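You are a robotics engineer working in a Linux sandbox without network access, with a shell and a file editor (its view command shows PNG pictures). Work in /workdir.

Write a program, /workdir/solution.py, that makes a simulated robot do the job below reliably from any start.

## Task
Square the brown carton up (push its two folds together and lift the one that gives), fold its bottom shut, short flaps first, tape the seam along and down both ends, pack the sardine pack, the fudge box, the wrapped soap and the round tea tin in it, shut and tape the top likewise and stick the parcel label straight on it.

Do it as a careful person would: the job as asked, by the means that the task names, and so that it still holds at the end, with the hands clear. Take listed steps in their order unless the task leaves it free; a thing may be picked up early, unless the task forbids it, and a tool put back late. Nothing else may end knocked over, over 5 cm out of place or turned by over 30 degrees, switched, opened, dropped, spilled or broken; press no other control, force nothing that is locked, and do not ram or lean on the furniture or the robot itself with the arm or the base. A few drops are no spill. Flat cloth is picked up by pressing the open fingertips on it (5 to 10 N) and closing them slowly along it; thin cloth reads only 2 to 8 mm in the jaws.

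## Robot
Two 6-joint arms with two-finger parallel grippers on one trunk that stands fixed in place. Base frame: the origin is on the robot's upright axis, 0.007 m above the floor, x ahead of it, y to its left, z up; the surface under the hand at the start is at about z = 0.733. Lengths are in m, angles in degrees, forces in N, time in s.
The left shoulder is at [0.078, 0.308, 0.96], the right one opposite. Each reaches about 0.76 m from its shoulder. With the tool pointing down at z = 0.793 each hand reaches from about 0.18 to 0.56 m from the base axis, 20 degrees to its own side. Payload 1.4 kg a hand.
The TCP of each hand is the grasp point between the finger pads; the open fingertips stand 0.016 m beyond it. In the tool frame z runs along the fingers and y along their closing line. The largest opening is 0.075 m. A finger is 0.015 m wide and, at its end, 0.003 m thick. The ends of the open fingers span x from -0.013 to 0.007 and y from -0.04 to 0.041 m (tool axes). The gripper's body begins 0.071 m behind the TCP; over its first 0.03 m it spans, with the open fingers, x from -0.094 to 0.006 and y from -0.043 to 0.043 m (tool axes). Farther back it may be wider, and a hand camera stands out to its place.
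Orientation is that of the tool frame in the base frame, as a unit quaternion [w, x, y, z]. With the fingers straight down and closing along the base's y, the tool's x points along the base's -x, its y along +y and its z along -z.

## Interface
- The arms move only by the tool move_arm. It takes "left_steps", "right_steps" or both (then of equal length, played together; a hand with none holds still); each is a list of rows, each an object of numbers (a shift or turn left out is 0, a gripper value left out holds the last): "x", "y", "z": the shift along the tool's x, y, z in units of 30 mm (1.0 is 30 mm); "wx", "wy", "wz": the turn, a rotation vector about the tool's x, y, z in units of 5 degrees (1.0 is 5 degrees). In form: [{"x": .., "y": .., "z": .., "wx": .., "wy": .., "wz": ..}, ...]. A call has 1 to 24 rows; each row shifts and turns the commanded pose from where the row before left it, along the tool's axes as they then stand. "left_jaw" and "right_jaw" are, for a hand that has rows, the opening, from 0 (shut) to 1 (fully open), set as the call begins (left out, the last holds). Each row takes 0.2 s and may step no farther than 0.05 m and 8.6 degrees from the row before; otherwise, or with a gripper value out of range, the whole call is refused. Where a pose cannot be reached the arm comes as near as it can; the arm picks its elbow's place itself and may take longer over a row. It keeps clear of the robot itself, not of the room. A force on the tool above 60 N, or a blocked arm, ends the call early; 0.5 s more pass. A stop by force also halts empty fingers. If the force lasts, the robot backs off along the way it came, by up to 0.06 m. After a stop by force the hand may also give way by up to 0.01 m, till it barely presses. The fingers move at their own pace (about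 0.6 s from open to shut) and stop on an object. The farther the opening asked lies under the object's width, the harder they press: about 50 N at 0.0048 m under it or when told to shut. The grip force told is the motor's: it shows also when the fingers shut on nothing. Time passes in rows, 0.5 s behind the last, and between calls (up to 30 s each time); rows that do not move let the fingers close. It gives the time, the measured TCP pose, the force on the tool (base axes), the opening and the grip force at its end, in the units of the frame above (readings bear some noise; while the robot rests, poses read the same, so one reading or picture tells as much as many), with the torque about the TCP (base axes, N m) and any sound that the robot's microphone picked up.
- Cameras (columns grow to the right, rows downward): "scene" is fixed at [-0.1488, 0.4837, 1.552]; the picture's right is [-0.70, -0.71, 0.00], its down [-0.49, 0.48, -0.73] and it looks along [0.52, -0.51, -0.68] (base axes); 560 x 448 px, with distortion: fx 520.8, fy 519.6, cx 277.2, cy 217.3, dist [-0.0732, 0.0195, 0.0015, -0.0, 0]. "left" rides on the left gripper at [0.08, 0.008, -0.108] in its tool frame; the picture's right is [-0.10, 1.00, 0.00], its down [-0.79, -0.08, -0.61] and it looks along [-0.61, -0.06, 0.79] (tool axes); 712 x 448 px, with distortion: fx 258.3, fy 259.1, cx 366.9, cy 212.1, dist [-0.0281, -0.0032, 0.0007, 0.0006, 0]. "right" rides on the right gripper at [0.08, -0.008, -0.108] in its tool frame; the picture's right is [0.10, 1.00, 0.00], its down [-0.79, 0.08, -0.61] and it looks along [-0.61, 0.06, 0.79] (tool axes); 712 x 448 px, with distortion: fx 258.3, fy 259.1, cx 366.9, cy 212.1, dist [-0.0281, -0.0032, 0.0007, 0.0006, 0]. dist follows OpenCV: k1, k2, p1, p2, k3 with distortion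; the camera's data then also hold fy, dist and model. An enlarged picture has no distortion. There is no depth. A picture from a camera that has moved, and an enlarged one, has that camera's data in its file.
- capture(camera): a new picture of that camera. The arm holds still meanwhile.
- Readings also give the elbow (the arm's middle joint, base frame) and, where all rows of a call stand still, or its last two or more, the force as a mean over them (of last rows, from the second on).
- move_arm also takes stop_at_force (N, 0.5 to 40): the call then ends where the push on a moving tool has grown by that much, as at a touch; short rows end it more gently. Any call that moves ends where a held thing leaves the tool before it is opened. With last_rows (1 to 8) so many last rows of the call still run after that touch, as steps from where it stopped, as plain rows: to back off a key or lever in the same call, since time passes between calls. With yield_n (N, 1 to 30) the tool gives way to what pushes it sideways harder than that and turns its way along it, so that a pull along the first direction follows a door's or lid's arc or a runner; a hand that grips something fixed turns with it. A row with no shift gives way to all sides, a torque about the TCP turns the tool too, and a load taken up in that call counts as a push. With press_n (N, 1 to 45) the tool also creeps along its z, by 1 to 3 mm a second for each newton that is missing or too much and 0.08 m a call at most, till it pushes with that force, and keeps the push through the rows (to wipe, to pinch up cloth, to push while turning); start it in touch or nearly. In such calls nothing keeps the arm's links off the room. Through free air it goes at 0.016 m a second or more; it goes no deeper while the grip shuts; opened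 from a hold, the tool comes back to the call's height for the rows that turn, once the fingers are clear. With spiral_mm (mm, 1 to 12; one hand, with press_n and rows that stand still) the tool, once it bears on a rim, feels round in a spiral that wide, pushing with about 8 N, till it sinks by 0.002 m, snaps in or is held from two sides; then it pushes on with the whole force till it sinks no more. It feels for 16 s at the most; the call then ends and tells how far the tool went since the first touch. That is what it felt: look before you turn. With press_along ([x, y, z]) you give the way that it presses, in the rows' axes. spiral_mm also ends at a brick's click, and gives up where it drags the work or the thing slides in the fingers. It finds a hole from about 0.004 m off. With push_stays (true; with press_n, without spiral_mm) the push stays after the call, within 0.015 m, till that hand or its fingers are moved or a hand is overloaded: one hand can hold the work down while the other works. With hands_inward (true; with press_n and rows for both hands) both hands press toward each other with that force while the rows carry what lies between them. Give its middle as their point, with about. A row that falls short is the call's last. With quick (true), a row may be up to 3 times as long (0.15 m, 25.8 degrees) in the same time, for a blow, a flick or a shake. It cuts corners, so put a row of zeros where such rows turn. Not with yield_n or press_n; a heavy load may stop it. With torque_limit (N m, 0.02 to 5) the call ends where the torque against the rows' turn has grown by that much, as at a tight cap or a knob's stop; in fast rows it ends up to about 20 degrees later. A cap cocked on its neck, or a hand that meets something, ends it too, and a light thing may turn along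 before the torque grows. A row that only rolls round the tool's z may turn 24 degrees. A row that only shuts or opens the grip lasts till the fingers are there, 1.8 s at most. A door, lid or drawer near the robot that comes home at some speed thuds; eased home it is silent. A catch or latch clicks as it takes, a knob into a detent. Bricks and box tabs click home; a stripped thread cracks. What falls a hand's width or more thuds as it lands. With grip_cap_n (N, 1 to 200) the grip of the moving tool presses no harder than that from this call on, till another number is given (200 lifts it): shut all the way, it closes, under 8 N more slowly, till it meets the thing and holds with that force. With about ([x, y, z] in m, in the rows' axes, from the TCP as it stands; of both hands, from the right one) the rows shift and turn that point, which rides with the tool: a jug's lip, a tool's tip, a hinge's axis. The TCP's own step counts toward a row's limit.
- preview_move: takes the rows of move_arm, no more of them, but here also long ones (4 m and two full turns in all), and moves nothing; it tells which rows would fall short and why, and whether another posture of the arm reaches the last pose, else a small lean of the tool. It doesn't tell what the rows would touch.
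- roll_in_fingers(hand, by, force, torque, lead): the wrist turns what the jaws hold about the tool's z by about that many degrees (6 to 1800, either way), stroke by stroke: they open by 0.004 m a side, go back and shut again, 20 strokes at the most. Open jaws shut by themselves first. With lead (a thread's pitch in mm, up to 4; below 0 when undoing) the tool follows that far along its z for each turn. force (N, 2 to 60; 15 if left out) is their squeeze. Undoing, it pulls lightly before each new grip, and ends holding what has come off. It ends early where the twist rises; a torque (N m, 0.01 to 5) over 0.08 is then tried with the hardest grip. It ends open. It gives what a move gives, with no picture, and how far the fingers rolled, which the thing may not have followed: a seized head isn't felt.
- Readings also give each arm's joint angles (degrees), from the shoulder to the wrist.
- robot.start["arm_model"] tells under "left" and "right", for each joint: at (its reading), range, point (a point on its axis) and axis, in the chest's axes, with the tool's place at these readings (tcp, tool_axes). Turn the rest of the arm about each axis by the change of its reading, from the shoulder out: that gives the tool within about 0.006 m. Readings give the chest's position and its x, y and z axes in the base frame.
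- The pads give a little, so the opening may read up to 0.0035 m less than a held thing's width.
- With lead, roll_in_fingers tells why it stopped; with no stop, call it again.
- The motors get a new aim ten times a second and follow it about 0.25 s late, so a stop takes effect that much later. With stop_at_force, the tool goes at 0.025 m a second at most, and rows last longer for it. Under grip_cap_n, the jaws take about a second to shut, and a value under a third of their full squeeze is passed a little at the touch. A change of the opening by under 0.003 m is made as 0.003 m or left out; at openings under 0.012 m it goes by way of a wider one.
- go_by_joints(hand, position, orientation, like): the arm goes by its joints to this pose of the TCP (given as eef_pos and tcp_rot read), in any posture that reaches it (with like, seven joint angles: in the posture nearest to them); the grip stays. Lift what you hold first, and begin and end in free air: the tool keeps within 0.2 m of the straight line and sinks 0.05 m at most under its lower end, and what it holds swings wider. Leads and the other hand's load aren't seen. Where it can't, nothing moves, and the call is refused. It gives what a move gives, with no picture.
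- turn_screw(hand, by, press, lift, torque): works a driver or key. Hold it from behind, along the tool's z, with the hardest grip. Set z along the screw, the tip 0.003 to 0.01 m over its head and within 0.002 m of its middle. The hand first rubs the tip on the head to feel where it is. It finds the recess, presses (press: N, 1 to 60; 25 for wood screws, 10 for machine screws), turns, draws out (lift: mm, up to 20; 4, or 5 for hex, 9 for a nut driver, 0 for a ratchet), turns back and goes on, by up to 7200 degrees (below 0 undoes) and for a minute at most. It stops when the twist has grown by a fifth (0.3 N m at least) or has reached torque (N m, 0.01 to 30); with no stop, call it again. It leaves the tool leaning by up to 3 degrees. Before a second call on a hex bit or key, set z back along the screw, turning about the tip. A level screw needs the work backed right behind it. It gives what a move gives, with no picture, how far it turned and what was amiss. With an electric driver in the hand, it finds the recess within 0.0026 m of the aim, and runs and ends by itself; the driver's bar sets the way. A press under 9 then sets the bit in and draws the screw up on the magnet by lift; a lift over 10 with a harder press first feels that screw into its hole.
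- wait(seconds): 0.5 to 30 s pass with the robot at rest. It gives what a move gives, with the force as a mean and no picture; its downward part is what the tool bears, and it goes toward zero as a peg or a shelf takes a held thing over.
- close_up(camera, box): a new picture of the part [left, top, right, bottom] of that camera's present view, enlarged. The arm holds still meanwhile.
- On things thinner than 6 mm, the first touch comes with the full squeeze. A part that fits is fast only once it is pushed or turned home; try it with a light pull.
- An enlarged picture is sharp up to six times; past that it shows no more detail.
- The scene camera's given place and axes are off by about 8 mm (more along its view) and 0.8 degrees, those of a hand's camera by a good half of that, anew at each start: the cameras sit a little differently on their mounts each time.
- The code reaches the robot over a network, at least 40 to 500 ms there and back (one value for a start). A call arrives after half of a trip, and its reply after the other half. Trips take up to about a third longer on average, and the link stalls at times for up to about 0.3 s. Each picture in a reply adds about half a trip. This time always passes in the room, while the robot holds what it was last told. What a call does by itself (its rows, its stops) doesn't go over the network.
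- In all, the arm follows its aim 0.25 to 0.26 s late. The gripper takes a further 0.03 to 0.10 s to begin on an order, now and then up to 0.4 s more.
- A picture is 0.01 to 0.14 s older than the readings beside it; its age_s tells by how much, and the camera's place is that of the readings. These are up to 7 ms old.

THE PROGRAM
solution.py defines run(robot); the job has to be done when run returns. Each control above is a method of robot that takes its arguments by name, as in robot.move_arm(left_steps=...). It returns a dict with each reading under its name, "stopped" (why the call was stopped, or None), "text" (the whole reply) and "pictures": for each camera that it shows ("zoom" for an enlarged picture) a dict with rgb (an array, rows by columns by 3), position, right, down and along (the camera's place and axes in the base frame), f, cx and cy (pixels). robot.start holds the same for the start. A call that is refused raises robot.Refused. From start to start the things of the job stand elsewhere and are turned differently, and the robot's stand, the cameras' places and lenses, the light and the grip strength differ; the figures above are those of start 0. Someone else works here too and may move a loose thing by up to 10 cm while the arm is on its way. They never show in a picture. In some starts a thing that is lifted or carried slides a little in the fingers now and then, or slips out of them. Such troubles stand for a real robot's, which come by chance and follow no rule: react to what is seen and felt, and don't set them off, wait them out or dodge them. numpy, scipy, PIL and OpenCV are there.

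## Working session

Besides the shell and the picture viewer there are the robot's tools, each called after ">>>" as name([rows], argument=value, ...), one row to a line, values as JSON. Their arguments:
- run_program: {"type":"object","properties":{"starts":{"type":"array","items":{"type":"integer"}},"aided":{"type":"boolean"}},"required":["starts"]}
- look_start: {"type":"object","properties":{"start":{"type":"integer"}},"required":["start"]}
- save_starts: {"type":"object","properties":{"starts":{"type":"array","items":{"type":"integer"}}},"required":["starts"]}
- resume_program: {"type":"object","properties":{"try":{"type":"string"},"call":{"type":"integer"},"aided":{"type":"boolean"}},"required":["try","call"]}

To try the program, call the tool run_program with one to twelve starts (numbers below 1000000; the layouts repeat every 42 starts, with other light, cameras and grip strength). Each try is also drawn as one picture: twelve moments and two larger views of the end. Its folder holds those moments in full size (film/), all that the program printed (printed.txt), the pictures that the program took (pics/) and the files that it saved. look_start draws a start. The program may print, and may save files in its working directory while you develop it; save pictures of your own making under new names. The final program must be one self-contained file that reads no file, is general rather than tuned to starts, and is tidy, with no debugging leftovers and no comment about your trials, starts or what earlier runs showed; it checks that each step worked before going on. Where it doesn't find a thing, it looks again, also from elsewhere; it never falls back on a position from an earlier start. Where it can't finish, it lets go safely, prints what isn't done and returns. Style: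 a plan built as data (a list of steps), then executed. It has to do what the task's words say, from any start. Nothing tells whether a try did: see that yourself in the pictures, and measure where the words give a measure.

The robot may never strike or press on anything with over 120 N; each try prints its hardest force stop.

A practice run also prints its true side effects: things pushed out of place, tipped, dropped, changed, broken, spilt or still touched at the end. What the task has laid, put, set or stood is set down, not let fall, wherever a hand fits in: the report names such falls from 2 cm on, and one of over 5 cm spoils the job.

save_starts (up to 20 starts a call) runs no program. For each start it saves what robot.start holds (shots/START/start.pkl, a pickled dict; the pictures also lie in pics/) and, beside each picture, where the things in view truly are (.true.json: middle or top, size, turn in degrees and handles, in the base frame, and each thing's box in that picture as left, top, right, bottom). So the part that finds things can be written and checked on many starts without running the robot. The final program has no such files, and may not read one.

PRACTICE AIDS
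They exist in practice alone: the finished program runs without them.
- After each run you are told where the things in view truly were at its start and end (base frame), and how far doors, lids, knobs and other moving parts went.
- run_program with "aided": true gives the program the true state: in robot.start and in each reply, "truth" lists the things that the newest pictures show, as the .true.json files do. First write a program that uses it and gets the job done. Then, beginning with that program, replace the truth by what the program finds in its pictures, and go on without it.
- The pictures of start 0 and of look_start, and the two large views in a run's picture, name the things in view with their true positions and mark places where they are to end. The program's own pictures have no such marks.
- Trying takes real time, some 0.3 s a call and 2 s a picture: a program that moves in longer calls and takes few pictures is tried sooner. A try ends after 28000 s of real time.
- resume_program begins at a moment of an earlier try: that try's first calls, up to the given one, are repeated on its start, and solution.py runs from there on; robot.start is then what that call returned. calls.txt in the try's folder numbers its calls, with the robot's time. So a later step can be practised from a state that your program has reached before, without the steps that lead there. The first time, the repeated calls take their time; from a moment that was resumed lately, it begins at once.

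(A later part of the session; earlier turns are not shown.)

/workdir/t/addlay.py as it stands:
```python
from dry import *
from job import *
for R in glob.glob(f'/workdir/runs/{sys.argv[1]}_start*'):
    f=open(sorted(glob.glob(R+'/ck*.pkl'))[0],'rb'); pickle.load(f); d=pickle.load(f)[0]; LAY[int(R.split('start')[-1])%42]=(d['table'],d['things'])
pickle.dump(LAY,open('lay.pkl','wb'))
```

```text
truly, at the start (base frame, m): brown carton middle [0.443, -0.209, 0.736], turned -122.0 degrees; sardine pack middle [0.351, 0.228, 0.749], turned 156.0 degrees; brown carton inside top [0.406, -0.186, 0.823], turned -122.0 degrees; fudge box middle [0.287, 0.062, 0.754], turned -73.0 degrees; wrapped soap middle [0.469, 0.249, 0.748], turned -29.0 degrees; round tea tin middle [0.436, 0.004, 0.754], turned -44.0 degrees; parcel label middle [0.536, 0.084, 0.809], turned -74.0 degrees; brown carton front bottom flap middle [0.364, -0.16, 0.736], turned to 0.0 degrees (shut 90.0, open 0.0); brown carton left bottom flap middle [0.386, -0.132, 0.743], turned to 0.0 degrees (shut 90.0, open 0.0); brown carton left wall middle [0.462, -0.18, 0.743], turned to 2.0 degrees (shut 90.0, open 0.0); brown carton back bottom flap middle [0.274, -0.304, 0.746], turned to 0.0 degrees (shut 90.0, open 0.0); brown carton back wall middle [0.353, -0.353, 0.746], turned to 178.0 degrees (shut 90.0, open 0.0); brown carton left top flap middle [0.538, -0.227, 0.743], turned to 0.0 degrees (shut 90.0, open 0.0); brown carton front top flap middle [0.523, -0.259, 0.736], turned to 0.0 degrees (shut 90.0, open 0.0); brown carton right bottom flap middle [0.258, -0.335, 0.739], turned to -0.0 degrees (shut 90.0, open 0.0); brown carton right wall middle [0.335, -0.383, 0.739], turned to 2.0 degrees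 (shut 90.0, open 0.0)
truly, at the end (base frame, m): brown carton middle [0.443, -0.209, 0.736], turned -122.0 degrees; sardine pack middle [0.351, 0.228, 0.749], turned 156.0 degrees; brown carton inside top [0.406, -0.186, 0.823], turned -122.0 degrees; fudge box middle [0.287, 0.062, 0.754], turned -73.0 degrees; wrapped soap middle [0.469, 0.249, 0.748], turned -29.0 degrees; round tea tin middle [0.436, 0.004, 0.754], turned -44.0 degrees; parcel label middle [0.536, 0.084, 0.809], turned -74.0 degrees; brown carton right bottom flap middle [0.258, -0.335, 0.739], turned to -0.0 degrees (shut 90.0, open 0.0); brown carton back bottom flap middle [0.274, -0.304, 0.746], turned to 0.0 degrees (shut 90.0, open 0.0); brown carton right wall middle [0.335, -0.383, 0.739], turned to 2.0 degrees (shut 90.0, open 0.0); brown carton back wall middle [0.353, -0.353, 0.746], turned to 178.0 degrees (shut 90.0, open 0.0); brown carton right top flap middle [0.411, -0.431, 0.739], turned to -0.0 degrees (shut 90.0, open 0.0); brown carton back top flap middle [0.433, -0.403, 0.746], turned to 0.0 degrees (shut 90.0, open 0.0); blue tape gun middle [0.428, -0.547, 0.763], turned -4.0 degrees; brown carton front bottom flap middle [0.364, -0.16, 0.736], turned to 0.0 degrees (shut 90.0, open 0.0); brown carton left bottom flap middle [0.386, -0.132, 0.743], turned to 0.0 degrees (shut 90.0, open 0.0)
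truly, parts that move: brown carton front bottom flap turns from 90 (shut) to 0 (open) degrees: 0 at the start, 0 to 0 on the way, 0 at the end; brown carton left bottom flap turns from 90 (shut) to 0 (open) degrees: 0 at the start, 0 to 0 on the way, 0 at the end; brown carton left wall turns from 90 (shut) to 0 (open) degrees: 2 at the start, 2 to 2 on the way, 2 at the end; brown carton back bottom flap turns from 90 (shut) to 0 (open) degrees: 0 at the start, 0 to 0 on the way, 0 at the end; brown carton back wall turns from 90 (shut) to 0 (open) degrees: 178 at the start, 178 to 178 on the way, 178 at the end; brown carton left top flap turns from 90 (shut) to 0 (open) degrees: 0 at the start, 0 to 0 on the way, 0 at the end; brown carton front top flap turns from 90 (shut) to 0 (open) degrees: 0 at the start, 0 to 0 on the way, 0 at the end; brown carton right bottom flap turns from 90 (shut) to 0 (open) degrees: -0 at the start, -0 to -0 on the way, -0 at the end

start 40: the program ran to its end; ended at 79 s after 46 calls; force stops 0; side effects: none; picture: runs/109_start40/film.png
truly, at the start (base frame, m): brown carton middle [0.348, -0.302, 0.75], turned -97.0 degrees; sardine pack middle [0.417, 0.079, 0.762], turned -92.0 degrees; brown carton inside top [0.304, -0.297, 0.836], turned -97.0 degrees; fudge box middle [0.255, -0.038, 0.765], turned -100.0 degrees; wrapped soap middle [0.35, -0.082, 0.761], turned 94.0 degrees; round tea tin middle [0.206, -0.139, 0.766], turned 162.0 degrees; parcel label middle [0.516, -0.018, 0.823], turned -102.0 degrees; brown carton back bottom flap middle [0.234, -0.459, 0.759], turned to 0.0 degrees (shut 90.0, open 0.0); brown carton back wall middle [0.327, -0.471, 0.759], turned to 178.0 degrees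 (shut 90.0, open 0.0); brown carton right bottom flap middle [0.233, -0.495, 0.753], turned to -0.0 degrees (shut 90.0, open 0.0); brown carton front bottom flap middle [0.255, -0.291, 0.75], turned to 0.0 degrees (shut 90.0, open 0.0); brown carton right wall middle [0.323, -0.506, 0.753], turned to 2.0 degrees (shut 90.0, open 0.0); brown carton left bottom flap middle [0.263, -0.257, 0.757], turned to 0.0 degrees (shut 90.0, open 0.0); brown carton left wall middle [0.352, -0.268, 0.757], turned to 2.0 degrees (shut 90.0, open 0.0); brown carton back top flap middle [0.42, -0.483, 0.759], turned to 0.0 degrees (shut 90.0, open 0.0); brown carton front top flap middle [0.441, -0.314, 0.75], turned to 0.0 degrees (shut 90.0, open 0.0)
truly, at the end (base frame, m): brown carton middle [0.348, -0.302, 0.75], turned -97.0 degrees; sardine pack middle [0.417, 0.079, 0.762], turned -92.0 degrees; brown carton inside top [0.304, -0.297, 0.836], turned -97.0 degrees; fudge box middle [0.255, -0.038, 0.765], turned -100.0 degrees; wrapped soap middle [0.35, -0.082, 0.761], turned 94.0 degrees; round tea tin middle [0.206, -0.139, 0.766], turned 162.0 degrees; parcel label middle [0.516, -0.018, 0.823], turned -102.0 degrees; brown carton back wall middle [0.327, -0.471, 0.759], turned to 178.0 degrees (shut 90.0, open 0.0); brown carton left wall middle [0.352, -0.268, 0.757], turned to 2.0 degrees (shut 90.0, open 0.0); brown carton back bottom flap middle [0.234, -0.459, 0.759], turned to 0.0 degrees (shut 90.0, open 0.0); brown carton front bottom flap middle [0.255, -0.291, 0.75], turned to 0.0 degrees (shut 90.0, open 0.0); brown carton right wall middle [0.323, -0.506, 0.753], turned to 2.0 degrees (shut 90.0, open 0.0); brown carton left bottom flap middle [0.263,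 -0.257, 0.757], turned to 0.0 degrees (shut 90.0, open 0.0); brown carton back top flap middle [0.42, -0.483, 0.759], turned to 0.0 degrees (shut 90.0, open 0.0); brown carton front top flap middle [0.441, -0.314, 0.75], turned to 0.0 degrees (shut 90.0, open 0.0); brown carton left top flap middle [0.441, -0.279, 0.757], turned to 0.0 degrees (shut 90.0, open 0.0)
truly, parts that move: brown carton back bottom flap turns from 90 (shut) to 0 (open) degrees: 0 at the start, 0 to 0 on the way, 0 at the end; brown carton back wall turns from 90 (shut) to 0 (open) degrees: 178 at the start, 178 to 178 on the way, 178 at the end; brown carton right bottom flap turns from 90 (shut) to 0 (open) degrees: -0 at the start, -0 to -0 on the way, -0 at the end; brown carton front bottom flap turns from 90 (shut) to 0 (open) degrees: 0 at the start, 0 to 0 on the way, 0 at the end; brown carton right wall turns from 90 (shut) to 0 (open) degrees: 2 at the start, 2 to 2 on the way, 2 at the end; brown carton left bottom flap turns from 90 (shut) to 0 (open) degrees: 0 at the start, 0 to 0 on the way, 0 at the end; brown carton left wall turns from 90 (shut) to 0 (open) degrees: 2 at the start, 2 to 2 on the way, 2 at the end; brown carton back top flap turns from 90 (shut) to 0 (open) degrees: 0 at the start, 0 to 0 on the way, 0 at the end

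start 41: the program ran to its end; ended at 87 s after 46 calls; force stops 0; side effects: none; picture: runs/109_start41/film.png
truly, at the start (base frame, m): sardine pack middle [0.486, 0.185, 0.764], turned -164.0 degrees; brown carton inside top [0.348, -0.279, 0.838], turned 6.0 degrees; fudge box middle [0.262, 0.003, 0.769], turned 27.0 degrees; wrapped soap middle [0.324, 0.119, 0.764], turned -173.0 degrees; round tea tin middle [0.264, 0.221, 0.769], turned -22.0 degrees; parcel label middle [0.5, 0.008, 0.825], turned -61.0 degrees; brown carton left top flap middle [0.299, -0.149, 0.758], turned to 0.0 degrees (shut 90.0, open 0.0); brown carton left wall middle [0.308, -0.238, 0.758], turned to 2.0 degrees (shut 90.0, open 0.0); brown carton front top flap middle [0.333, -0.141, 0.752], turned to 0.0 degrees (shut 90.0, open 0.0); brown carton left bottom flap middle [0.317, -0.328, 0.758], turned to 0.0 degrees (shut 90.0, open 0.0); brown carton front bottom flap middle [0.353, -0.328, 0.752], turned to 0.0 degrees (shut 90.0, open 0.0); brown carton back top flap middle [0.502, -0.124, 0.761], turned to 0.0 degrees (shut 90.0, open 0.0); brown carton back wall middle [0.512, -0.217, 0.761], turned to 178.0 degrees (shut 90.0, open 0.0); brown carton back bottom flap middle [0.522, -0.311, 0.761], turned to 0.0 degrees (shut 90.0, open 0.0); brown carton right top flap middle [0.538, -0.124, 0.755], turned to -0.0 degrees (shut 90.0, open 0.0); brown carton right bottom flap middle [0.556, -0.303, 0.755], turned to -0.0 degrees (shut 90.0, open 0.0)
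truly, at the end (base frame, m): brown carton middle [0.343, -0.235, 0.752], turned 6.0 degrees; sardine pack middle [0.486, 0.185, 0.764], turned -164.0 degrees; brown carton inside top [0.348, -0.279, 0.838], turned 6.0 degrees; fudge box middle [0.262, 0.003, 0.769], turned 27.0 degrees; wrapped soap middle [0.324, 0.119, 0.764], turned -173.0 degrees; round tea tin middle [0.264, 0.221, 0.769], turned -22.0 degrees; parcel label middle [0.5, 0.008, 0.825], turned -61.0 degrees; brown carton left bottom flap middle [0.317, -0.328, 0.758], turned to 0.0 degrees (shut 90.0, open 0.0); brown carton front bottom flap middle [0.353, -0.328, 0.752], turned to 0.0 degrees (shut 90.0, open 0.0); brown carton left wall middle [0.308, -0.238, 0.758], turned to 2.0 degrees (shut 90.0, open 0.0); brown carton left top flap middle [0.299, -0.149, 0.758], turned to 0.0 degrees (shut 90.0, open 0.0); label feeder middle [0.523, 0.021, 0.787], turned -61.0 degrees; brown carton front top flap middle [0.333, -0.141, 0.752], turned to 0.0 degrees (shut 90.0, open 0.0); brown carton back bottom flap middle [0.522, -0.311, 0.761], turned to 0.0 degrees (shut 90.0, open 0.0); brown carton back wall middle [0.512, -0.217, 0.761], turned to 178.0 degrees (shut 90.0, open 0.0); brown carton right bottom flap middle [0.556, -0.303, 0.755], turned to -0.0 degrees (shut 90.0, open 0.0)
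truly, parts that move: brown carton left top flap turns from 90 (shut) to 0 (open) degrees: 0 at the start, 0 to 0 on the way, 0 at the end; brown carton left wall turns from 90 (shut) to 0 (open) degrees: 2 at the start, 2 to 2 on the way, 2 at the end; brown carton front top flap turns from 90 (shut) to 0 (open) degrees: 0 at the start, 0 to 0 on the way, 0 at the end; brown carton left bottom flap turns from 90 (shut) to 0 (open) degrees: 0 at the start, 0 to 0 on the way, 0 at the end; brown carton front bottom flap turns from 90 (shut) to 0 (open) degrees: 0 at the start, 0 to 0 on the way, 0 at the end; brown carton back top flap turns from 90 (shut) to 0 (open) degrees: 0 at the start, 0 to 0 on the way, 0 at the end; brown carton back wall turns from 90 (shut) to 0 (open) degrees: 178 at the start, 178 to 178 on the way, 178 at the end; brown carton back bottom flap turns from 90 (shut) to 0 (open) degrees: 0 at the start, 0 to 0 on the way, 0 at the end
```

```bash
cd /workdir; for s in 24 31 32 33 34 35 36 37 38 39 40 41; do echo -n "$s: "; grep seen runs/109_start$s/log.txt | sed -E 's/^[0-9]+ +seen ([a-z ]+) ([0-9.]+)\/.*/\1 \2;/' | tr '\n' ' '; echo; done; grep -h "seen tape" runs/109_start{24,33,41}/log.txt; cd t; python3 addlay.py 109; cat tv.py; cd ..; cat p/former.py | sed -n 1,235p
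```

```text
24: carton 0.80; leaflet 0.64; feeder 0.71; tape gun 0.47; sardine pack 0.69; fudge box 0.91; wrapped soap 0.72; tea tin 0.68; 
31: carton 0.80; leaflet 0.65; feeder 0.66; tape gun 0.68; sardine pack 0.75; fudge box 0.92; wrapped soap 0.75; tea tin 0.65; 
32: carton 0.75; leaflet 0.66; feeder 0.67; tape gun 0.67; sardine pack 0.79; fudge box 0.89; wrapped soap 0.74; tea tin 0.69; 
33: carton 0.77; leaflet 0.50; feeder 0.63; tape gun 0.64; sardine pack 0.43; sardine pack 0.75; fudge box 0.86; wrapped soap 0.60; tea tin 0.61; 
34: carton 0.85; leaflet 0.59; feeder 0.70; tape gun 0.58; sardine pack 0.86; fudge box 0.89; wrapped soap 0.70; tea tin 0.67; 
35: carton 0.82; leaflet 0.47; feeder 0.74; tape gun 0.53; sardine pack 0.62; fudge box 0.83; wrapped soap 0.75; tea tin 0.57; 
36: carton 0.80; leaflet 0.55; feeder 0.67; tape gun 0.60; sardine pack 0.59; fudge box 0.80; wrapped soap 0.68; tea tin 0.58; 
37: carton 0.81; leaflet 0.54; feeder 0.63; tape gun 0.65; sardine pack 0.53; fudge box 0.81; wrapped soap 0.76; tea tin 0.62; 
38: carton 0.80; leaflet 0.77; feeder 0.60; tape gun 0.65; sardine pack 0.70; fudge box 0.86; wrapped soap 0.78; tea tin 0.70; 
39: carton 0.86; leaflet 0.45; feeder 0.78; tape gun 0.64; sardine pack 0.88; fudge box 0.87; wrapped soap 0.71; tea tin 0.64; 
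40: carton 0.82; leaflet 0.55; feeder 0.72; tape gun 0.64; sardine pack 0.56; fudge box 0.77; wrapped soap 0.77; tea tin 0.57; 
41: carton 0.79; leaflet 0.69; feeder 0.74; tape gun 0.51; sardine pack 0.71; fudge box 0.86; wrapped soap 0.75; tea tin 0.52; 
46   seen tape gun 0.47/0.47 655 [181 -806 28] -13
44   seen tape gun 0.64/0.64 1561 [671 -729 29] 17 ERR [-0 -2 3] -0.7 []
46   seen tape gun 0.51/0.51 823 [587 -665 28] 21 ERR [6 3 -3] 1.4 []
from dry import *
from job import *
I=[]
for n in sorted(LAY):
    th=LAY[n][1]; I.append(topview(th,tag=str(n),S=190)); G=ground(th['carton'].pose,0)@SLAB_MIDDLE; L=th['leaflet'].pose
    loc=lambda P:(*mm(apply(inv(G),P[:3,3])[:2]).astype(int),round(wrap(heading(P[:3,0])-heading(G[:3,0])+90,360)))
    print(n,'slab',mm(G[:2,3]),round(heading(G[:3,0])),'gun %d %d %d'%loc(th['tape gun'].pose),'feeder %d %d %d'%loc(th['feeder'].pose),'leaflet %d %d %d'%loc(L))
sheet(I,6)
from mover import *

# ---------------------------------------------------------------- forming the carton

# The corners of the shut fingers' tip, and the ways in which the fingers' edges run from them.
TIP_CORNERS, FINGER_EDGES = grid((0.0075, -0.0075), (-0.003, 0.003), [0]), grid((0, -1), (-0.29, 0.29), [-1])
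PINCH, LOOSE, ASTRIDE, CARTON_WEIGHT = 0.05, 0.018, 0.046, 1.4

# The corner's angle in the flat carton, when the newly opened one is let go, and from where it springs back to square.
FLAT, SPRUNG, OVERBENT = 2, 60, 135.5

# Where both arms reach all round the flat carton: x, y and the heading of its length.
OPENING_SPOT = np.array([0.43, -0.24, 80])

# The flat carton's half sizes, and its middle in its level frame.
SLAB, SLAB_MIDDLE = np.array([0.206, 0.1355, 0.004]), pose(-0.085 * X)

# The same for the standing carton, whose best heading depends on the work.
WORK_SPOT, FOLDING, TAPING = np.array([0.41, -0.2]), 116, 128


def sheared(carton, corner, share=0.5):
    """The carton with another corner angle; it stays in place this share of the way from its front wall to its back wall."""
    other = bent(carton, {"corner": corner})
    shift = carton_plates(carton)["back"].pose[:3, 3] - carton_plates(other)["back"].pose[:3, 3]
    return other._replace(pose=pose(share * shift) @ other.pose)


def tipped(carton):
    """The lying carton, with its bottom end raised."""
    edge = apply(carton.pose, [0, -(WIDTH + CARD) / 2, HEIGHT / 2 + FLAP])
    return carton._replace(pose=pose(edge, rot(carton.pose[:3, 0], 25)) @ pose(-edge) @ carton.pose)


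def astride(corner):
    """The opening of jaws astride a fold with this angle."""
    return ASTRIDE * np.interp(corner, (55, 90, 105), (0.62, 1, 1.2))


def overhung(slabs):
    """What it costs that the flat carton, with its middle at these poses, would catch under the robot's trunk as it opens."""
    rim = grid(np.linspace(-1, 1, 21), (-1, 1), [0], [0]) * [*SLAB, 0]
    near = distance(carry(slabs, rim) * [1, 1, 0] + TRUNK[0].pose[:3, 3], TRUNK[0]).min(-1)
    return np.maximum(0, 0.03 - near) / 0.008


def slant(turns, outward):
    """By how many degrees the shut fingers' foremost edge leans outward from upright."""
    edges = turns @ FINGER_EDGES.T
    return np.degrees(np.arctan2(outward @ edges, Z @ edges)).min(-1)


def tip_on(point, turns, *normals):
    """Tool poses whose shut fingertips touch, at the point, the faces with these normals."""
    return tip_at(point + sum((np.abs(n @ turns) @ [0.008, 0.003, 0])[..., None] * n for n in normals), turns)


class Former(Mover):
    """Opens the flat carton, stands it up and squares it."""

    def fold_push(self, side, carton, angles, other=None, but=()):
        """The way of a hand's shut tips at its fold, from above the table through these corner angles.

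        Only a push on the very crease opens the carton, so the tips are so turned that, stood on the table, their foremost corner is level with it."""
        G = ground(carton.pose, self.table)
        out = SIGN[side] * G[:3, 0]
        creases = [[-0.12, 0, CARD] - rot(Y, a) @ X * (0.17 if a < 80 else 0.145) if side == "right" else [0.12, 0, CARD] for a in (FLAT, *angles)]
        skew, tilt, roll = grid(range(-70, 71, 10), range(20, 57, 4), range(0, 360, 15)).T
        turns = rot(Z, heading(-out) + skew) @ rot(Y, 180 - tilt) @ rot(Z, roll)
        ends = TIP_CORNERS @ np.swapaxes(turns, 1, 2)
        behind, heights = (v - v.min(1, keepdims=True) for v in (ends @ out, ends[..., 2]))
        miss = np.where(behind < 0.001, np.abs(heights - creases[0][2]), 0).max(1)
        prefer = (miss / 0.001) ** 2 + (skew / 60) ** 2 + ((tilt - 38) / 20) ** 2 + np.maximum(0, 1 - slant(turns, out) / 8) ** 2
        n, along = grid(np.flatnonzero(prefer < 2.5), (0, -0.018, 0.018, -0.033, 0.033)).T
        turns, ends, behind, prefer = (v[n.astype(int)] for v in (turns, ends, behind, prefer))
        poses = [tip_at(apply(G, crease + along[:, None] * Y) - ends[np.arange(len(n)), behind.argmin(1)], turns) for crease in creases[1:]]
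        poses = [pose(0.02 * out + 0.04 * Z) @ poses[0], pose(0.008 * out) @ poses[0]] + poses
        stages = [Stage(P, 0, self.solids("carton", *but), moved(pose(-0.012 * out), shape("carton", bent(carton, {"corner": a}))), other=other)
                  for P, a in zip(poses, [angles[0], angles[0], *angles])]
        Q = self.arms[side].inverse(poses[2])[0]
        stages.append(Stage(pose(0.02 * Z) @ self.arms[side].forward(Q + self.give(side, Q, -30 * out)), 0, ()))
        return self.choose(side, stages, prefer + (along / 0.04) ** 2)

    def fold_pushes(self, carton, angles, but=()):
        left = self.fold_push("left", carton, angles, None, but)
        return [left, self.fold_push("right", carton, angles, self.arms["left"].inverse(left.poses[2])[0], but)]

    def straddle(self, carton, angles, other=None, but=()):
        """The way of the right hand onto the raised fold and through these corner angles, with a fingertip on each wall beside it."""
        G, stages = ground(carton.pose, self.table), []
        apart = ANY_TURN[:, :, 1] * np.sign(ANY_TURN[:, 2, 1:2])
        inward, up = (ASTRIDE * apart @ G[:3, ::2]).T
        upper = np.outer(inward, X) + 0.008 * np.abs(ANY_TURN[:, :, 0] @ G[:3, :3]) * [-1, 0, 1]
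        for a in angles:
            plates = carton_plates(bent(carton, {"corner": a}))
            top = apply(inv(G), corners([plates["back"]]))
            poses = tip_at(apply(G, [top[:, 0].min(), 0, top[:, 2].max()] + upper) - astride(a) / 2 * apart, ANY_TURN)
            stages.append(Stage(poses, astride(a), self.solids("carton", *but), moved(G @ pose([0.008, 0, -0.004]) @ inv(G), plates.values()), other=other))
        stages.insert(0, stages[0]._replace(poses=pose(0.025 * Z - 0.035 * G[:3, 0]) @ stages[0].poses, opening=ASTRIDE))
        return self.choose("right", stages, (np.maximum(0, 0.032 - upper[:, 0]) / 0.008) ** 2 + (np.maximum(0, 0.028 - up) / 0.008) ** 2)

    def feel_table(self, choices):
        """Ease the tips onto the table under their second poses. Gives their poses, raised or lowered so that those just touch it."""
        goals = {c.side: tip_on(np.r_[apply(c.poses[1], TIP)[:2], self.table], c.poses[1][:3, :3], Z) for c in choices}
        self.creep({side: pose(0.012 * Z) @ goal for side, goal in goals.items()}, tries=1, speed=0.07)
        self.move(goals, GENTLY, push={side: -4 * Z for side in goals})
        log("   table felt", [(mm(self.lag(side)), self.effort(side).round()) for side in goals])  #D
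        if min(self.lag(side)[2] for side in goals) < -0.009:
            raise Failed("a fingertip met something above the table")
        return {c.side: pose((self.point(c.side)[2] + 0.001 - apply(c.poses[1], TIP)[2]) * Z) @ c.poses for c in choices}

    def opening_cost(self, carton):
        """How hard the flat carton is to open and take where it lies, were the goods out of the way."""
        left, right = self.fold_pushes(carton, (FLAT, 25, 60, 88), GOODS)
        holding = self.straddle(carton, (25, 60, 100), but=GOODS)
        standing = self.stand_plan(bent(carton, {"corner": 94}), self.arms["right"].inverse(holding.poses[-1])[0], but=GOODS, most=2)[1]
        return max(overhung(ground(carton.pose, 0) @ SLAB_MIDDLE), *(choice.cost for choice in (left, right, holding, standing)))

    def nudge_plan(self, carton, trouble, blocked):
        """The push on an edge that brings the flat carton nearest to where it is easily opened, if any does; but not along the blocked ways."""
        G = ground(carton.pose, self.table) @ SLAB_MIDDLE
        edge, along, aside, length = grid((0, 90, 180, 270), np.linspace(-0.88, 0.88, 7), (-11, 0, 11), (0.03, 0.06, 0.095)).T
        normals = rot(Z, edge) @ X
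        points, ways = (normals + along[:, None] * np.cross(Z, normals)) * SLAB * [1, 1, 0], -rot(Z, edge + aside) @ X
        lever = np.cross(points, ways)[:, 2]
        twist = np.c_[ways, np.outer(lever / 0.12 ** 2, Z)] * (length / (1 + (lever / 0.12) ** 2))[:, None]
        places = [G @ nudge(share * twist) for share in (0, 0.25, 0.5, 0.75, 1)]
        fixed, hands = self.solids("carton", *GOODS), [Solid(pose([0.245 * s, 0, 0.045]), (0.03, 0.02, 0.02)) for s in (1, -1)]

        def badness(P):
            yaw = np.degrees(np.arctan2(P[:, 1, 0], P[:, 0, 0]))
            return (((np.c_[P[:, :2, 3], yaw] - OPENING_SPOT) / [0.07, 0.12, 16]) ** 2).sum(1) + self.crowding(P, hands, fixed, 0.03, 9) / 5 + overhung(P)

        def squeeze(P):
            return self.crowding(P, [Solid(pose(0.01 * Z), SLAB)], self.solids("carton"), 0.015, 0.06)

        loss = badness(places[-1]) - badness(G[None]) + np.maximum(0, np.max([squeeze(P) for P in places[2::2]], 0) - 0.7 * squeeze(G[None])) + 3 * length
        loss += sum(99 * (ways @ G[:3, :3].T @ way > 0.7) for way in blocked)

        def plan(n):
            out, choices = G[:3, :3] @ normals[n], []
            poses = [tip_on(apply(P[n], points[n] + 0.002 * Z), ANY_TURN, out, Z) for P in places]
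            poses = [pose(0.014 * out + 0.045 * Z) @ poses[0], pose(0.012 * out) @ poses[0]] + poses
            for side in SIDES:
                J = self.arms[side].jacobian(self.arms[side].inverse(poses[4])[0], TIP)
                sinking = (J[:, 2] * (-out @ J) / STIFFNESS).sum(1) / (J[:, 2] ** 2 / STIFFNESS).sum(1)
                prefer = np.maximum(0, sinking) ** 2 + np.minimum(0, slant(ANY_TURN, out) / 25) ** 2 + 2 + 2 * ANY_TURN[:, 2, 2]
                choices.append(self.choose(side, [Stage(P, 0, self.solids("carton")) for P in poses], prefer))
            choice = cheapest(choices)
            after = carton._replace(pose=places[-1][n] @ inv(G) @ carton.pose)
            return (choice.cost + min(self.opening_cost(after), 6)) / 3 if choice.cost < FAIR else 99, (choice, out, after)

        cost, made = cheapest_of(loss, plan, 60)
        log("   nudge", badness(G[None]), cost, made[0].side, made[0].cost, mm(made[2].pose[:2, 3]), heading(made[2].pose[:3, 0]))  #D
        return made if cost < min(trouble, 6) / 3 + 0.5 * (trouble > FAIR) else None

    def lay_handy(self, attempt):
        """Push the flat carton by its edges to where both hands can get at it, and move the goods that are in the way."""
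        if not lying(self.carton):
            return
        standing = resting(bent(self.carton, {"corner": 90})._replace(pose=self.carton.pose @ turn(X, 90)), self.table)
        places, cost = self.work_spots([standing], but=GOODS)
        work = Solid(places[cost.argmin()] @ standing.pose, (LENGTH / 2 + 0.065, WIDTH / 2 + 0.04, 0.3))
        self.make_room(work, Solid(ground(self.carton.pose, self.table) @ SLAB_MIDDLE, (0.3, 0.1, 0.3)))
        blocked = []
        for pushes in range(9 * (angle(self.carton, "corner") < 14)):
            trouble = self.opening_cost(self.watch())
            log("   opening cost", trouble)  #D
            plan = pushes < 8 and trouble > (1.8 if pushes else 2.5) and self.nudge_plan(self.carton, trouble, blocked)
            if not plan:
                break
            choice, out, after = plan
            self.make_way(choice)
            self.come_to([choice])
            way = self.feel_table([choice])[choice.side]
            for goal in way[1:]:
                self.creep({choice.side: goal}, 0.002, 2, 5, {choice.side: [out, np.cross(Z, out)]}, speed=0.05)
                log("     push", mm(self.point(choice.side)[2] - self.table), mm(self.lag(choice.side)), self.effort(choice.side).round())  #D
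                if np.linalg.norm(self.effort(choice.side)) > 9 or np.linalg.norm(self.lag(choice.side)) > 0.023:
                    blocked.append(-out)
                    break
            else:
                blocked = []
            self.move({choice.side: pose(0.01 * out + 0.05 * Z) @ self.hand(choice.side)})
            self.things["carton"] = after
            self.step_back(choice.side)
        G, hand = ground(self.carton.pose, self.table), np.vstack(hand_parts(0))
        low = carry(inv(G) @ self.fold_push("left", self.carton, (FLAT, 88), but=GOODS).poses[1], hand)
        low = low[low[:, 2] - hand[:, 3] < 0.06]
        if self.fold_push("left", self.carton, (FLAT, 88)).cost > 2:
            self.make_room(Solid(G @ pose((low.min(0) + low.max(0)) / 2), np.ptp(low, axis=0) / 2 + [0.04, 0.04, 0.3]), work)

    def push_folds(self, goals, span, force, corner, speed=0.07, rest=0, **options):
        """Move the hands on, while the right one pushes along its wall and the left one holds against that."""
        along = force * (math.cos(math.radians(corner)) * span - math.sin(math.radians(corner)) * Z)
        self.move(goals, speed, rest, push={"left": -max(along @ span, 0) * span - min(2, 0.4 * force) * Z, "right": along}, **options)
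        self.things["carton"] = bent(self.carton, {"corner": corner})

    def leave_fold(self, span):
        """Draw the left tip out from under its fold."""
        self.move({"left": pose([0.012 * span + 0.001 * Z, 0.028 * span + 0.006 * Z, 0.028 * span + 0.05 * Z]) @ self.hand("left")}, 0.05)

    def seat_tips(self, choices):
        """Stand the right tip on the table, and push the carton up to it with the left one. Gives the hands' ways from there, and the way between them."""
        ways = self.feel_table(choices)
        span = unit((self.point("left") - self.point("right")) * [1, 1, 0])
        ways["right"] = pose((self.point("right") - apply(ways["right"][2], TIP)) * [1, 1, 0]) @ ways["right"]
        self.move({"right": ways["right"][2]}, GENTLY, 2, push={"right": -3 * Z})
        stop = ((apply(ways["right"][2], TIP) - apply(choices[1].poses[2], TIP)) @ span - 0.006) * span
        self.move({"left": pose(0.012 * Z) @ ways["left"][1]}, 0.06)
        self.creep({"left": pose(0.0015 * Z) @ ways["left"][1]}, 0.0015, speed=0.04)
        self.creep({"left": pose(stop + 0.001 * Z) @ ways["left"][2]}, 0.002, 3, 3, {"left": np.cross(Z, span)}, speed=GENTLY)
        ways["left"] = pose((self.point("left") - apply(ways["left"][2], TIP)) * [1, 1, 0]) @ ways["left"]
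        self.move({"left": ways["left"][2]}, GENTLY, 2, push={"left": -3 * Z - 2 * span})
        return ways, span

    def break_open(self, carton, attempt):
        """Push the carton's folds together, lift the right one till the creases yield, and let it sink back as far as it will."""
        angles = (FLAT, 12, 25, 40, 60, 75, 88, 100)
        choices = self.fold_pushes(carton, angles)
        log("   folds", why(*choices))  #D
        self.come_to(choices, most=2 * FAIR)
        self.check_still(carton, 0.006)
        ways, span = self.seat_tips(choices)

        def goals(n):
            return {side: way[n] for side, way in ways.items()}

        most = 17 + 3 * (attempt % 4)
        forces = np.interp(angles, (FLAT, 12, 25, 40, 75, 90), (0.7 * most, most, 0.5 * most + 8, 0.5 * most + 3.5, 5, 1.5))
        self.push_folds(goals(2), span, 0.3 * most, 20, GENTLY, 3)
        for n, force in enumerate(forces, 2):
            corner = angles[n - 2]
            self.push_folds(goals(n), span, force, max(0.82 * corner, corner - 5), 0.07 if n > 2 else GENTLY, 3 * (n == 2))
            apart = np.linalg.norm(self.point("left") - self.point("right")) + 0.0007 * np.linalg.norm(self.effort("right")) - 0.008
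```

View /workdir/runs/109_start41/film.png

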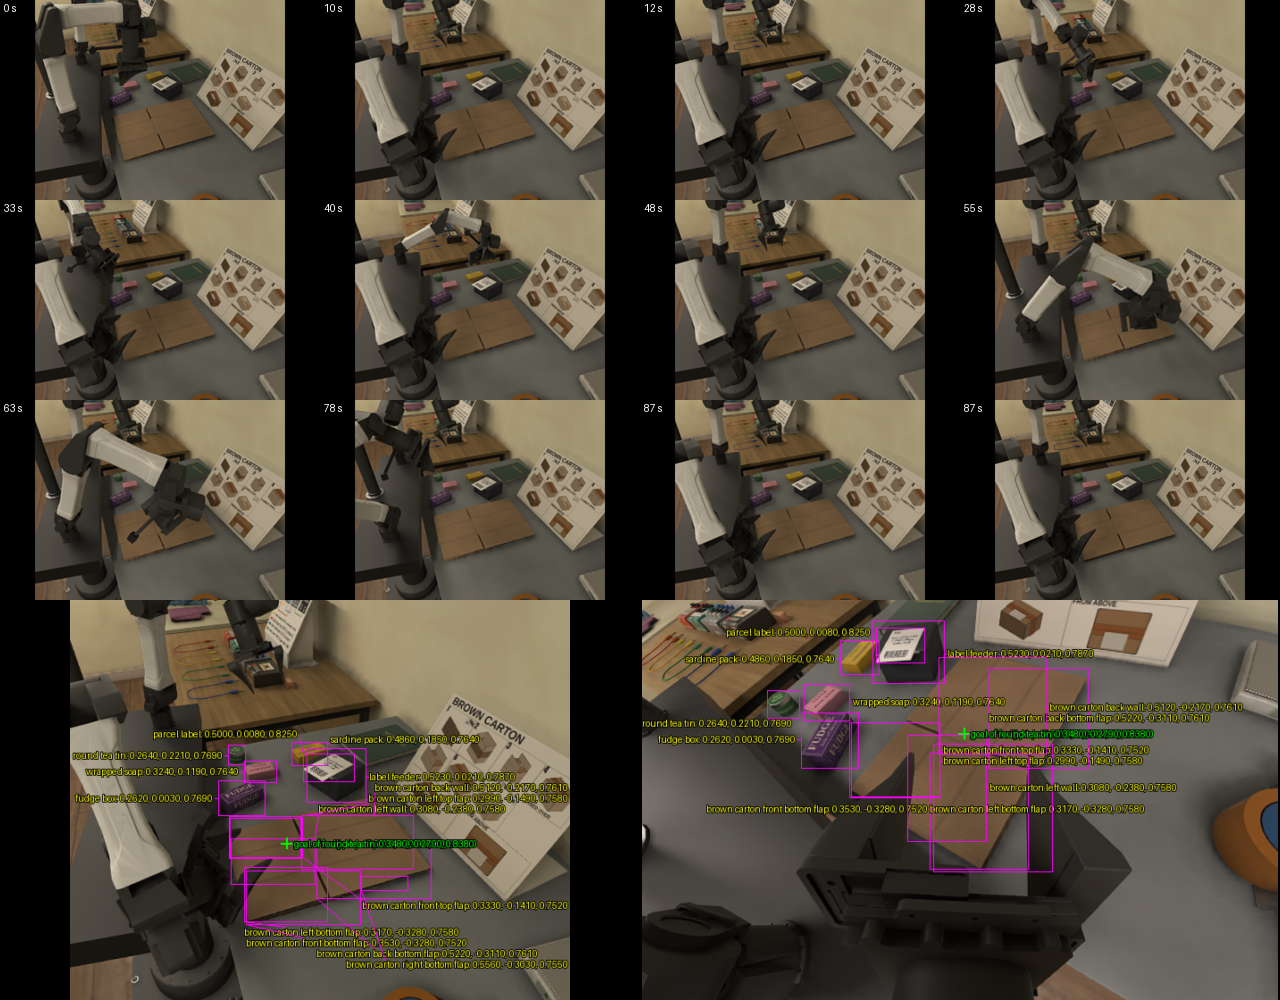

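```bash
cd /workdir; grep "seen carton" runs/109_start41/log.txt; cd t; python3 tv.py | cut -c1-120; grep -n "def topview" -A22 common.py; cd ..; sed -n 235,416p p/former.py
```

```text
6   seen carton 0.79/0.79 444 [347 -239 96] yaw -174 roll 90 pitch 0 c 2 top [-0 -0 0 -0] bot [-0 0 0 -0] ERR [4 -5 -3] 0.3 [0 -0 -0 0 -0 -0 0 0 -0]
0 slab [ 380. -283.] 88 gun -373 -267 19 feeder 342 -122 -11 leaflet 34 -179 8
1 slab [ 367. -356.] 64 gun -277 -218 31 feeder 410 -16 4 leaflet 202 -238 3
2 slab [ 275. -355.] 74 gun -334 -254 -1 feeder 328 -188 1 leaflet 66 -370 1
3 slab [ 319. -367.] 98 gun -469 -138 1 feeder 257 -255 -30 leaflet -84 -270 -12
5 slab [ 534. -315.] 73 gun -400 -102 26 feeder 314 -66 0 leaflet -22 -149 2
6 slab [ 388. -357.] 73 gun -222 -328 10 feeder 407 -52 7 leaflet 190 -317 21
7 slab [ 450. -413.] 82 gun -351 -84 15 feeder 394 -52 -6 leaflet 2 -226 6
8 slab [ 325. -294.] 86 gun -394 -166 10 feeder 345 -125 0 leaflet -1 -294 1
9 slab [ 424. -111.] 81 gun -353 -322 36 feeder 291 -110 42 leaflet -11 -207 8
10 slab [ 516. -232.] 125 gun -422 76 -34 feeder 289 -205 1 leaflet -23 -276 -32
11 slab [ 507. -183.] 96 gun -394 -166 10 feeder 345 -125 0 leaflet -5 -296 0
12 slab [ 445. -380.] 87 gun -302 -177 27 feeder 391 -107 -11 leaflet 50 -276 3
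13 slab [ 469. -271.] 71 gun -360 -221 0 feeder 345 -32 20 leaflet 15 -214 9
14 slab [ 423. -174.] 101 gun -356 -195 2 feeder 416 -158 -18 leaflet 61 -242 -21
15 slab [ 546. -229.] 93 gun -433 -149 3 feeder 418 -29 7 leaflet 26 -214 -12
16 slab [ 465. -262.] 58 gun -328 -325 24 feeder 415 35 40 leaflet 114 -222 18
17 slab [ 368. -367.] 87 gun -279 -250 25 feeder 415 -120 1 leaflet 226 -371 6
18 slab [ 376. -257.] 117 gun -407 -31 -29 feeder 236 -245 -25 leaflet -78 -292 -16
19 slab [ 392. -223.] 71 gun -383 -299 8 feeder 347 5 19 leaflet 91 -313 25
20 slab [ 340. -195.] 117 gun -391 -72 -11 feeder 313 -258 -25 leaflet -55 -279 -15
21 slab [ 336. -328.] 92 gun -393 -168 11 feeder 346 -124 0 leaflet -4 -292 0
22 slab [ 381. -245.] 87 gun -293 -224 20 feeder 303 -209 10 leaflet -70 -320 8
23 slab [ 467. -221.] 102 gun -394 -168 10 feeder 345 -124 0 leaflet -1 -293 0
24 slab [ 243. -445.] 55 gun -333 -154 22 feeder 335 -99 -10 leaflet -7 -304 2
25 slab [ 524. -430.] 86 gun -370 -63 28 feeder 363 -69 -19 leaflet -24 -158 4
26 slab [ 543. -315.] 133 gun -342 171 -45 feeder 234 -330 -66 leaflet -77 -295 -51
27 slab [ 475. -278.] 98 gun -308 -72 9 feeder 354 -23 20 leaflet 52 -199 9
28 slab [ 405. -195.] 114 gun -475 22 -19 feeder 135 -270 -23 leaflet -235 -207 -35
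29 slab [ 411. -215.] 106 gun -444 0 -13 feeder 267 -258 -15 leaflet -46 -276 -36
30 slab [ 470. -370.] 115 gun -328 -17 1 feeder 323 -269 -22 leaflet -55 -244 -14
31 slab [ 349. -244.] 86 gun -336 -239 4 feeder 395 -145 3 leaflet 91 -349 1
32 slab [ 475. -165.] 115 gun -477 -152 -18 feeder 259 -214 -35 leaflet -13 -404 -26
33 slab [ 474. -411.] 98 gun -342 -152 9 feeder 387 -193 -6 leaflet 88 -221 -8
34 slab [ 394. -335.] 95 gun -332 -100 12 feeder 242 -262 -28 leaflet -58 -321 -21
35 slab [ 462. -331.] 81 gun -391 -169 11 feeder 345 -125 0 leaflet -4 -294 0
36 slab [ 498. -181.] 113 gun -456 -24 -15 feeder 324 -211 -20 leaflet -23 -262 -28
37 slab [ 494. -122.] 100 gun -386 -119 8 feeder 381 -149 28 leaflet 91 -290 -20
38 slab [ 432. -314.] 82 gun -337 -161 8 feeder 275 -178 25 leaflet 45 -321 -7
39 slab [ 398. -279.] 58 gun -186 -314 28 feeder 384 77 48 leaflet 257 -224 32
40 slab [ 333. -387.] 82 gun -307 -177 11 feeder 389 -129 -5 leaflet -10 -281 -4
41 slab [ 430. -227.] -174 gun -110 452 -75 feeder -96 -225 -67 leaflet -288 55 -84
19:def topview(things,extra=(),tag='',S=380):
20-    img=np.full((int(.9*S),int(1.4*S),3),245,np.uint8); px=lambda P:(np.c_[.48-P[:,1],.95-P[:,0]]*S).astype(np.int32)
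21-    for k in SIDES:
22-        for r in (.02,.5): cv2.circle(img,tuple(int(a) for a in px(SHOULDER[k][None])[0]),int(r*S),(190,190,190),1)
23-    cv2.line(img,(0,int(.79*S)),(999,int(.79*S)),(150,150,150),1)
24-    C={'card':(170,120,60),'yellow':(220,190,0),'purple':(120,40,150),'pink':(240,130,160),'green':(30,130,50),'orange':(240,130,0),'blue':(30,80,200),'white':(0,170,170),'dark':(0,0,0),None:(150,150,150)}
25-    for s in [s for n,t in things.items() for s in shape(n,t)]+list(extra):
26-        P=apply(s.pose,PRISMS[s.sides][1].reshape(-1,3)*s.half); cv2.polylines(img,[cv2.convexHull(px(P))],True,C.get(s.colour,s.colour),1,cv2.LINE_AA)
27-    cv2.putText(img,tag,(5,22),0,0.7,(0,0,0),2); return img
            apart = np.linalg.norm(self.point("left") - self.point("right")) + 0.0007 * np.linalg.norm(self.effort("right")) - 0.008
            peek("truth", (n, force, mm(apart), [(mm(apply(inv(ground(carton.pose, self.table)), self.point(k))), self.effort(k).round()) for k in SIDES]))  #D
            if apart > 0.406 if corner > 35 else apart < abs(0.24 + 0.17 * np.exp(1j * math.radians(corner))) - 0.014:
                break
        else:
            self.wait(8)
        self.push_folds(goals(n), span, 1.5, corner, rest=2)
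        away = pose([0.03 * Z - 0.02 * span, 0.09 * Z - 0.03 * span]) @ ways["right"][2]
        self.move({"right": np.r_[pose(-0.02 * Z) @ ways["right"][n:3:-1], away]}, 0.07)
        self.leave_fold(span)
        self.step_back("right")
        if angle(self.watch(*[bent(carton, {"corner": a}) for a in (25, 42, 4)]), "corner") < 14:
            raise Failed("the carton did not open")

    def raise_walls(self, carton):
        """Lift the fold that has given till the walls stand upright, if the hands can get at it. The right hand stays on it, and holds the carton down."""
        corner = angle(carton, "corner")
        angles = [corner] + [a for a in (40, 58, 75, 90) if a > corner + 5] + [103, 95]
        left = self.fold_push("left", carton, (corner, 95))
        right = self.straddle(carton, angles, self.arms["left"].inverse(left.poses[2])[0])
        log("   astride", why(left, right))  #D
        if max(left.cost, right.cost) > 2 * FAIR:
            return False
        self.come_to([left, right], (0, ASTRIDE))
        self.check_still(carton, 0.008)
        span, anchor = ground(carton.pose, 0)[:3, 0], pose(0.001 * Z) @ self.feel_table([left])["left"][2]
        self.creep({"left": anchor, "right": right.poses[1]}, 0.004, 2, 3, {"left": [X, Y]}, speed=0.04)
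        for corner, goal in zip(angles, right.poses[1:]):
            self.push_folds({"left": anchor, "right": goal}, span, 2.5 + 1.5 * (corner == 95), min(corner, 85), jaws={"right": astride(corner)})
            self.shoot("scene") if corner > 70 else None  #D
            peek("truth", (corner, [(mm(self.lag(k)), self.effort(k).round()) for k in SIDES])) if corner > 70 else None  #D
            if corner > 100:
                self.wait(5)
        self.leave_fold(span)
        self.step_back("left")
        if not 70 < angle(self.watch(*[bent(self.carton, {"corner": a}) for a in (94, 60, 30)], free=["left"]), "corner") < 115:
            raise Failed("the walls did not stay upright")
        return True

    def pinch_for(self, side, hinge, cartons, others=(), alone=False, slip_out=False):
        """The best way for a hand to pinch a flap and take the carton through these states.

        Alone, it must hold the carton over its middle, or that swings down. It may leave by slipping out backwards, with the jaws just loose."""
        lean, flip, off, skew = grid(range(-70, 71, 10), (0, 180), np.linspace(-1, 1, 7), (0, -12, -24) if alone else [0]).T
        plates = [carton_plates(carton) for carton in cartons]
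        flaps = [P.pop(hinge) for P in plates]
        at, turns = np.outer(off * (flaps[0].half[0] - (0.02 if slip_out else 0.035)), X) + (FLAP / 2 - 0.018) * Z, rot(Y, 180 + lean) @ rot(Z, flip)
        entry, held, out = pose(at, rot(X, skew) @ turns), pose(at, turns), pose(0.055 * Z - 0.015 * turns[:, :, 2])
        solids, rests = self.solids("carton"), [list(P.values()) for P in plates]
        stages = [Stage(flaps[0].pose @ out @ entry, PINCH, solids + rests[0] + flaps[:1]), Stage(flaps[0].pose @ entry, PINCH, solids, rests[0])]
        stages += [Stage(flap.pose @ held, CARD, solids, rest) for flap, rest in zip(flaps[1:], rests[1:])]
        leaving = (held @ pose(-0.075 * Z), LOOSE) if slip_out else (out @ held, PINCH)
        stages.append(Stage(flaps[-1].pose @ leaving[0], leaving[1], solids + rests[-1] + flaps[-1:] * slip_out))
        stages[:len(others)] = [stage._replace(other=q) for stage, q in zip(stages, others)]
        lever = at[:, 0] - apply(inv(flaps[-1].pose), sheared(cartons[-1], 90).pose[:3, 3])[0]
        return self.choose(side, stages, 0.5 * off ** 2 + (lean / 80) ** 2 + (skew / 30) ** 2 + alone * (lever / 0.07) ** 4)

    def work_spots(self, cartons, yaw=FOLDING, step=0.02, yaws=None, but=()):
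        """Moves for the standing carton in these states, and what each costs for lack of room and of reach. The first leaves it in place."""
        B = sheared(cartons[0], 90).pose
        steps = np.r_[[[*(B[:2, 3] - WORK_SPOT), heading(B[:3, 0])]], grid(*[np.arange(-4, 5) * step] * 2, yaws or yaw + np.arange(-3, 4) * 200 * step)]
        places = pose(np.c_[WORK_SPOT + steps[:, :2], np.zeros(len(steps))], rot(Z, wrap(steps[:, 2] - steps[0, 2], 180))) @ pose(-B[:3, 3] * [1, 1, 0])
        unhandy = ((steps[:, :2] / 0.045) ** 2).sum(1) + np.minimum((wrap(steps[:, 2] - yaw, 180) / 6) ** 2, 4)
        return places, np.max([self.crowding(places, shape("carton", c), self.solids("carton", *but), 0.045, 0.03) for c in cartons], 0) + unhandy * min(1, 0.02 / step) ** 2

    def pinch(self, carton, choices):
        self.come_to(choices, (PINCH, PINCH))
        self.check_still(carton)
        self.creep({c.side: c.poses[1] for c in choices}, 0.004, 2, 5)
        for c in choices:
            if not 0.0012 < self.grip(c.side, 0) < 0.0065:
                raise Failed("the jaws missed the flap")

    def take_through(self, cartons, choices, numbers):
        """Take the pinched carton through those of its states."""
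        for n in numbers:
            self.things["carton"], landing = cartons[n], n == len(cartons) - 1
            for c in choices:
                middle = apply(inv(c.poses[n + 1]), sheared(cartons[n], 90).pose[:3, 3]) if len(choices) == 1 else TIP
                self.load[c.side] = Load(weight=0 if landing else CARTON_WEIGHT / len(choices), middle=middle)
            self.move({c.side: c.poses[n + 1] for c in choices}, 0.035 if landing else 0.1)
            self.shoot("scene")  #D
            peek("truth", (mm(cartons[n].pose[:3, 3] - self.table * Z), cartons[n].form[0], [(mm(self.opening(c.side)), mm(self.lag(c.side))) for c in choices]))  #D
            if min(self.opening(c.side) for c in choices) < 0.001:
                raise Failed("the flap slipped out of the jaws")

    def let_go(self, choices):
        for c in choices:
            self.grip(c.side, PINCH)
        self.move({c.side: c.poses[-1] for c in choices})
        self.step_back(*[c.side for c in choices])

    def stand_plan(self, carton, holder=None, attempt=0, but=(), most=60):
        """How a hand can take the open carton by a bottom flap and stand it where there is room: its states, and the hand's way.

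        If the right arm holds it at first, with the joints given, that falls to the left hand."""
        corner = angle(carton, "corner")
        first, slack = (tipped(carton), min(corner, SPRUNG)) if lying(carton) else (resting(carton, self.table + 0.03), corner)
        standing = resting(carton._replace(pose=carton.pose @ turn(X, 90 * lying(carton))), self.table)
        places, cost = self.work_spots([sheared(standing, slack, 1)], FOLDING, 0.04, range(58, 150, 15), but)
        sides, others = (SIDES, ()) if holder is None else (["left"], [holder] * 2)

        def plan(n):
            way = [resting(carton._replace(pose=P), self.table + 0.05) for P in blend(first.pose, places[n] @ standing.pose, np.array([0.3, 0.65, 1]))]
            way = [sheared(c, slack + share * (corner - slack), 1) for c, share in zip([first, *way], (0.45, 0.3, 0.15, 0))]
            cartons = [carton, *way, resting(way[-1], self.table)]
            choice = cheapest(self.pinch_for(side, (wall, "bottom"), cartons, others, True) for side in sides for wall in LONG[:2 - lying(carton)])
            return choice.cost + sum(self.crowding(pose()[None], shape("carton", c), self.solids("carton", *but), 0.02, 1)[0] for c in way[1:3]), (cartons, choice)

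        return cheapest_of(cost + np.random.default_rng(attempt).uniform(0, 0.7, len(cost)), plan, most)[1]

    def stand(self, carton, attempt, held=False):
        """Stand the carton on its top flaps where there is room. If it is held, the right hand lets go once the left one has it."""
        cartons, choice = self.stand_plan(carton, self.joints("right") if held else None, attempt)
        log("   stand", why(choice), mm(cartons[-1].pose[:2, 3]), heading(cartons[-1].pose[:3, 0]))  #D
        if held:
            self.pinch(carton, [choice])
            self.ease("right")
            self.move({"right": pose(0.04 * Z - 0.04 * carton.pose[:3, 0]) @ self.hand("right")}, jaws={"right": ASTRIDE + 0.012})
        self.make_way(choice, [solid for c in cartons for solid in shape("carton", c)])
        if not held:
            self.pinch(carton, [choice])
        self.take_through(cartons, [choice], range(1, 6))
        self.let_go([choice])
        return self.watch(*[sheared(self.carton, angle(self.carton, "corner") + more, 1) for more in (0, -10, 25)])

    def open_up(self, attempt):
        """Open the flat carton, and stand it up."""
        if lying(self.watch()):
            if angle(self.carton, "corner") < 14:
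                self.break_open(self.carton, attempt)
            held = self.raise_walls(self.carton)
            self.stand(self.carton, attempt, held)

    def shear_to(self, corner, carton, holds):
        """Work the hands, which hold walls of the carton in this state, till it shows that corner. Gives the corner that it shows."""
        aim, planned = angle(carton, "corner"), carton_plates(carton)
        for left in range(4)[::-1]:
            seen = angle(self.watch(carton, free=()), "corner")
            if abs(seen - corner) < 1 or not left:
                return seen
            aim += np.clip(corner - seen, -6, 6)
            wanted = carton_plates(sheared(carton, aim))
            self.move({side: wanted[wall].pose @ inv(planned[wall].pose) @ hand for side, wall, hand in holds}, GENTLY)

    def square_plan(self, carton, attempt):
        """How both hands can lean the walls over and set the carton down square where there is room: its states, the walls that they hold, and their ways."""
        states = [sheared(carton, a) for a in (90, OVERBENT + 2, 92)]
        places, cost = self.work_spots(states[:2])

        def plan(n):
            cartons = [carton, carton] + [c._replace(pose=places[n] @ c.pose) for c in states + states[:1]]
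            cartons[1:-1], found = [resting(c, self.table + 0.015) for c in cartons[1:-1]], []
            for first in LONG:
                left = self.pinch_for("left", (first, "bottom"), cartons)
                for second in sorted(set(WALLS) - {first}) if left.cost < DOABLE else ["left"]:
                    right = self.pinch_for("right", (second, "bottom"), cartons, self.arms["left"].inverse(left.poses)[0])
                    found.append((left.cost + right.cost + 1.5 * (second in SHORT), (cartons, (first, second), [left, right])))
            return cheapest(found)

        return cheapest_of(cost + np.random.default_rng(attempt).uniform(0, 0.5, len(cost)), plan, 4)[1]

    def square(self, attempt):
        """With a flap in each hand, lean the walls the other way till the creases yield, and set the carton down square."""
        carton = self.watch()
        cost = self.work_spots([carton])[1]
        if abs(angle(carton, "corner") - 90) < 2 and cost[0] < cost.min() + 2:
            return
        cartons, walls, choices = self.square_plan(carton, attempt)
        if max(c.cost for c in choices) > 2 * FAIR:
            carton = self.stand(carton, attempt)
            cartons, walls, choices = self.square_plan(carton, attempt)
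        log("   true", walls, why(*choices), mm(cartons[-1].pose[:2, 3]), heading(cartons[-1].pose[:3, 0]))  #D
        self.pinch(carton, choices)
        self.take_through(cartons, choices, (1, 2, 3))
        self.shear_to(OVERBENT, cartons[3], [(c.side, wall, c.poses[4]) for c, wall in zip(choices, walls)])
        self.wait(30)
        self.take_through(cartons, choices, (4, 5))
        self.shear_to(92, cartons[5], [(c.side, wall, c.poses[6]) for c, wall in zip(choices, walls)])
        self.let_go(choices)
        if abs(angle(self.watch(), "corner") - 90.5) > 3 + 0.7 * attempt:
            raise Failed("the carton did not stay square")
```

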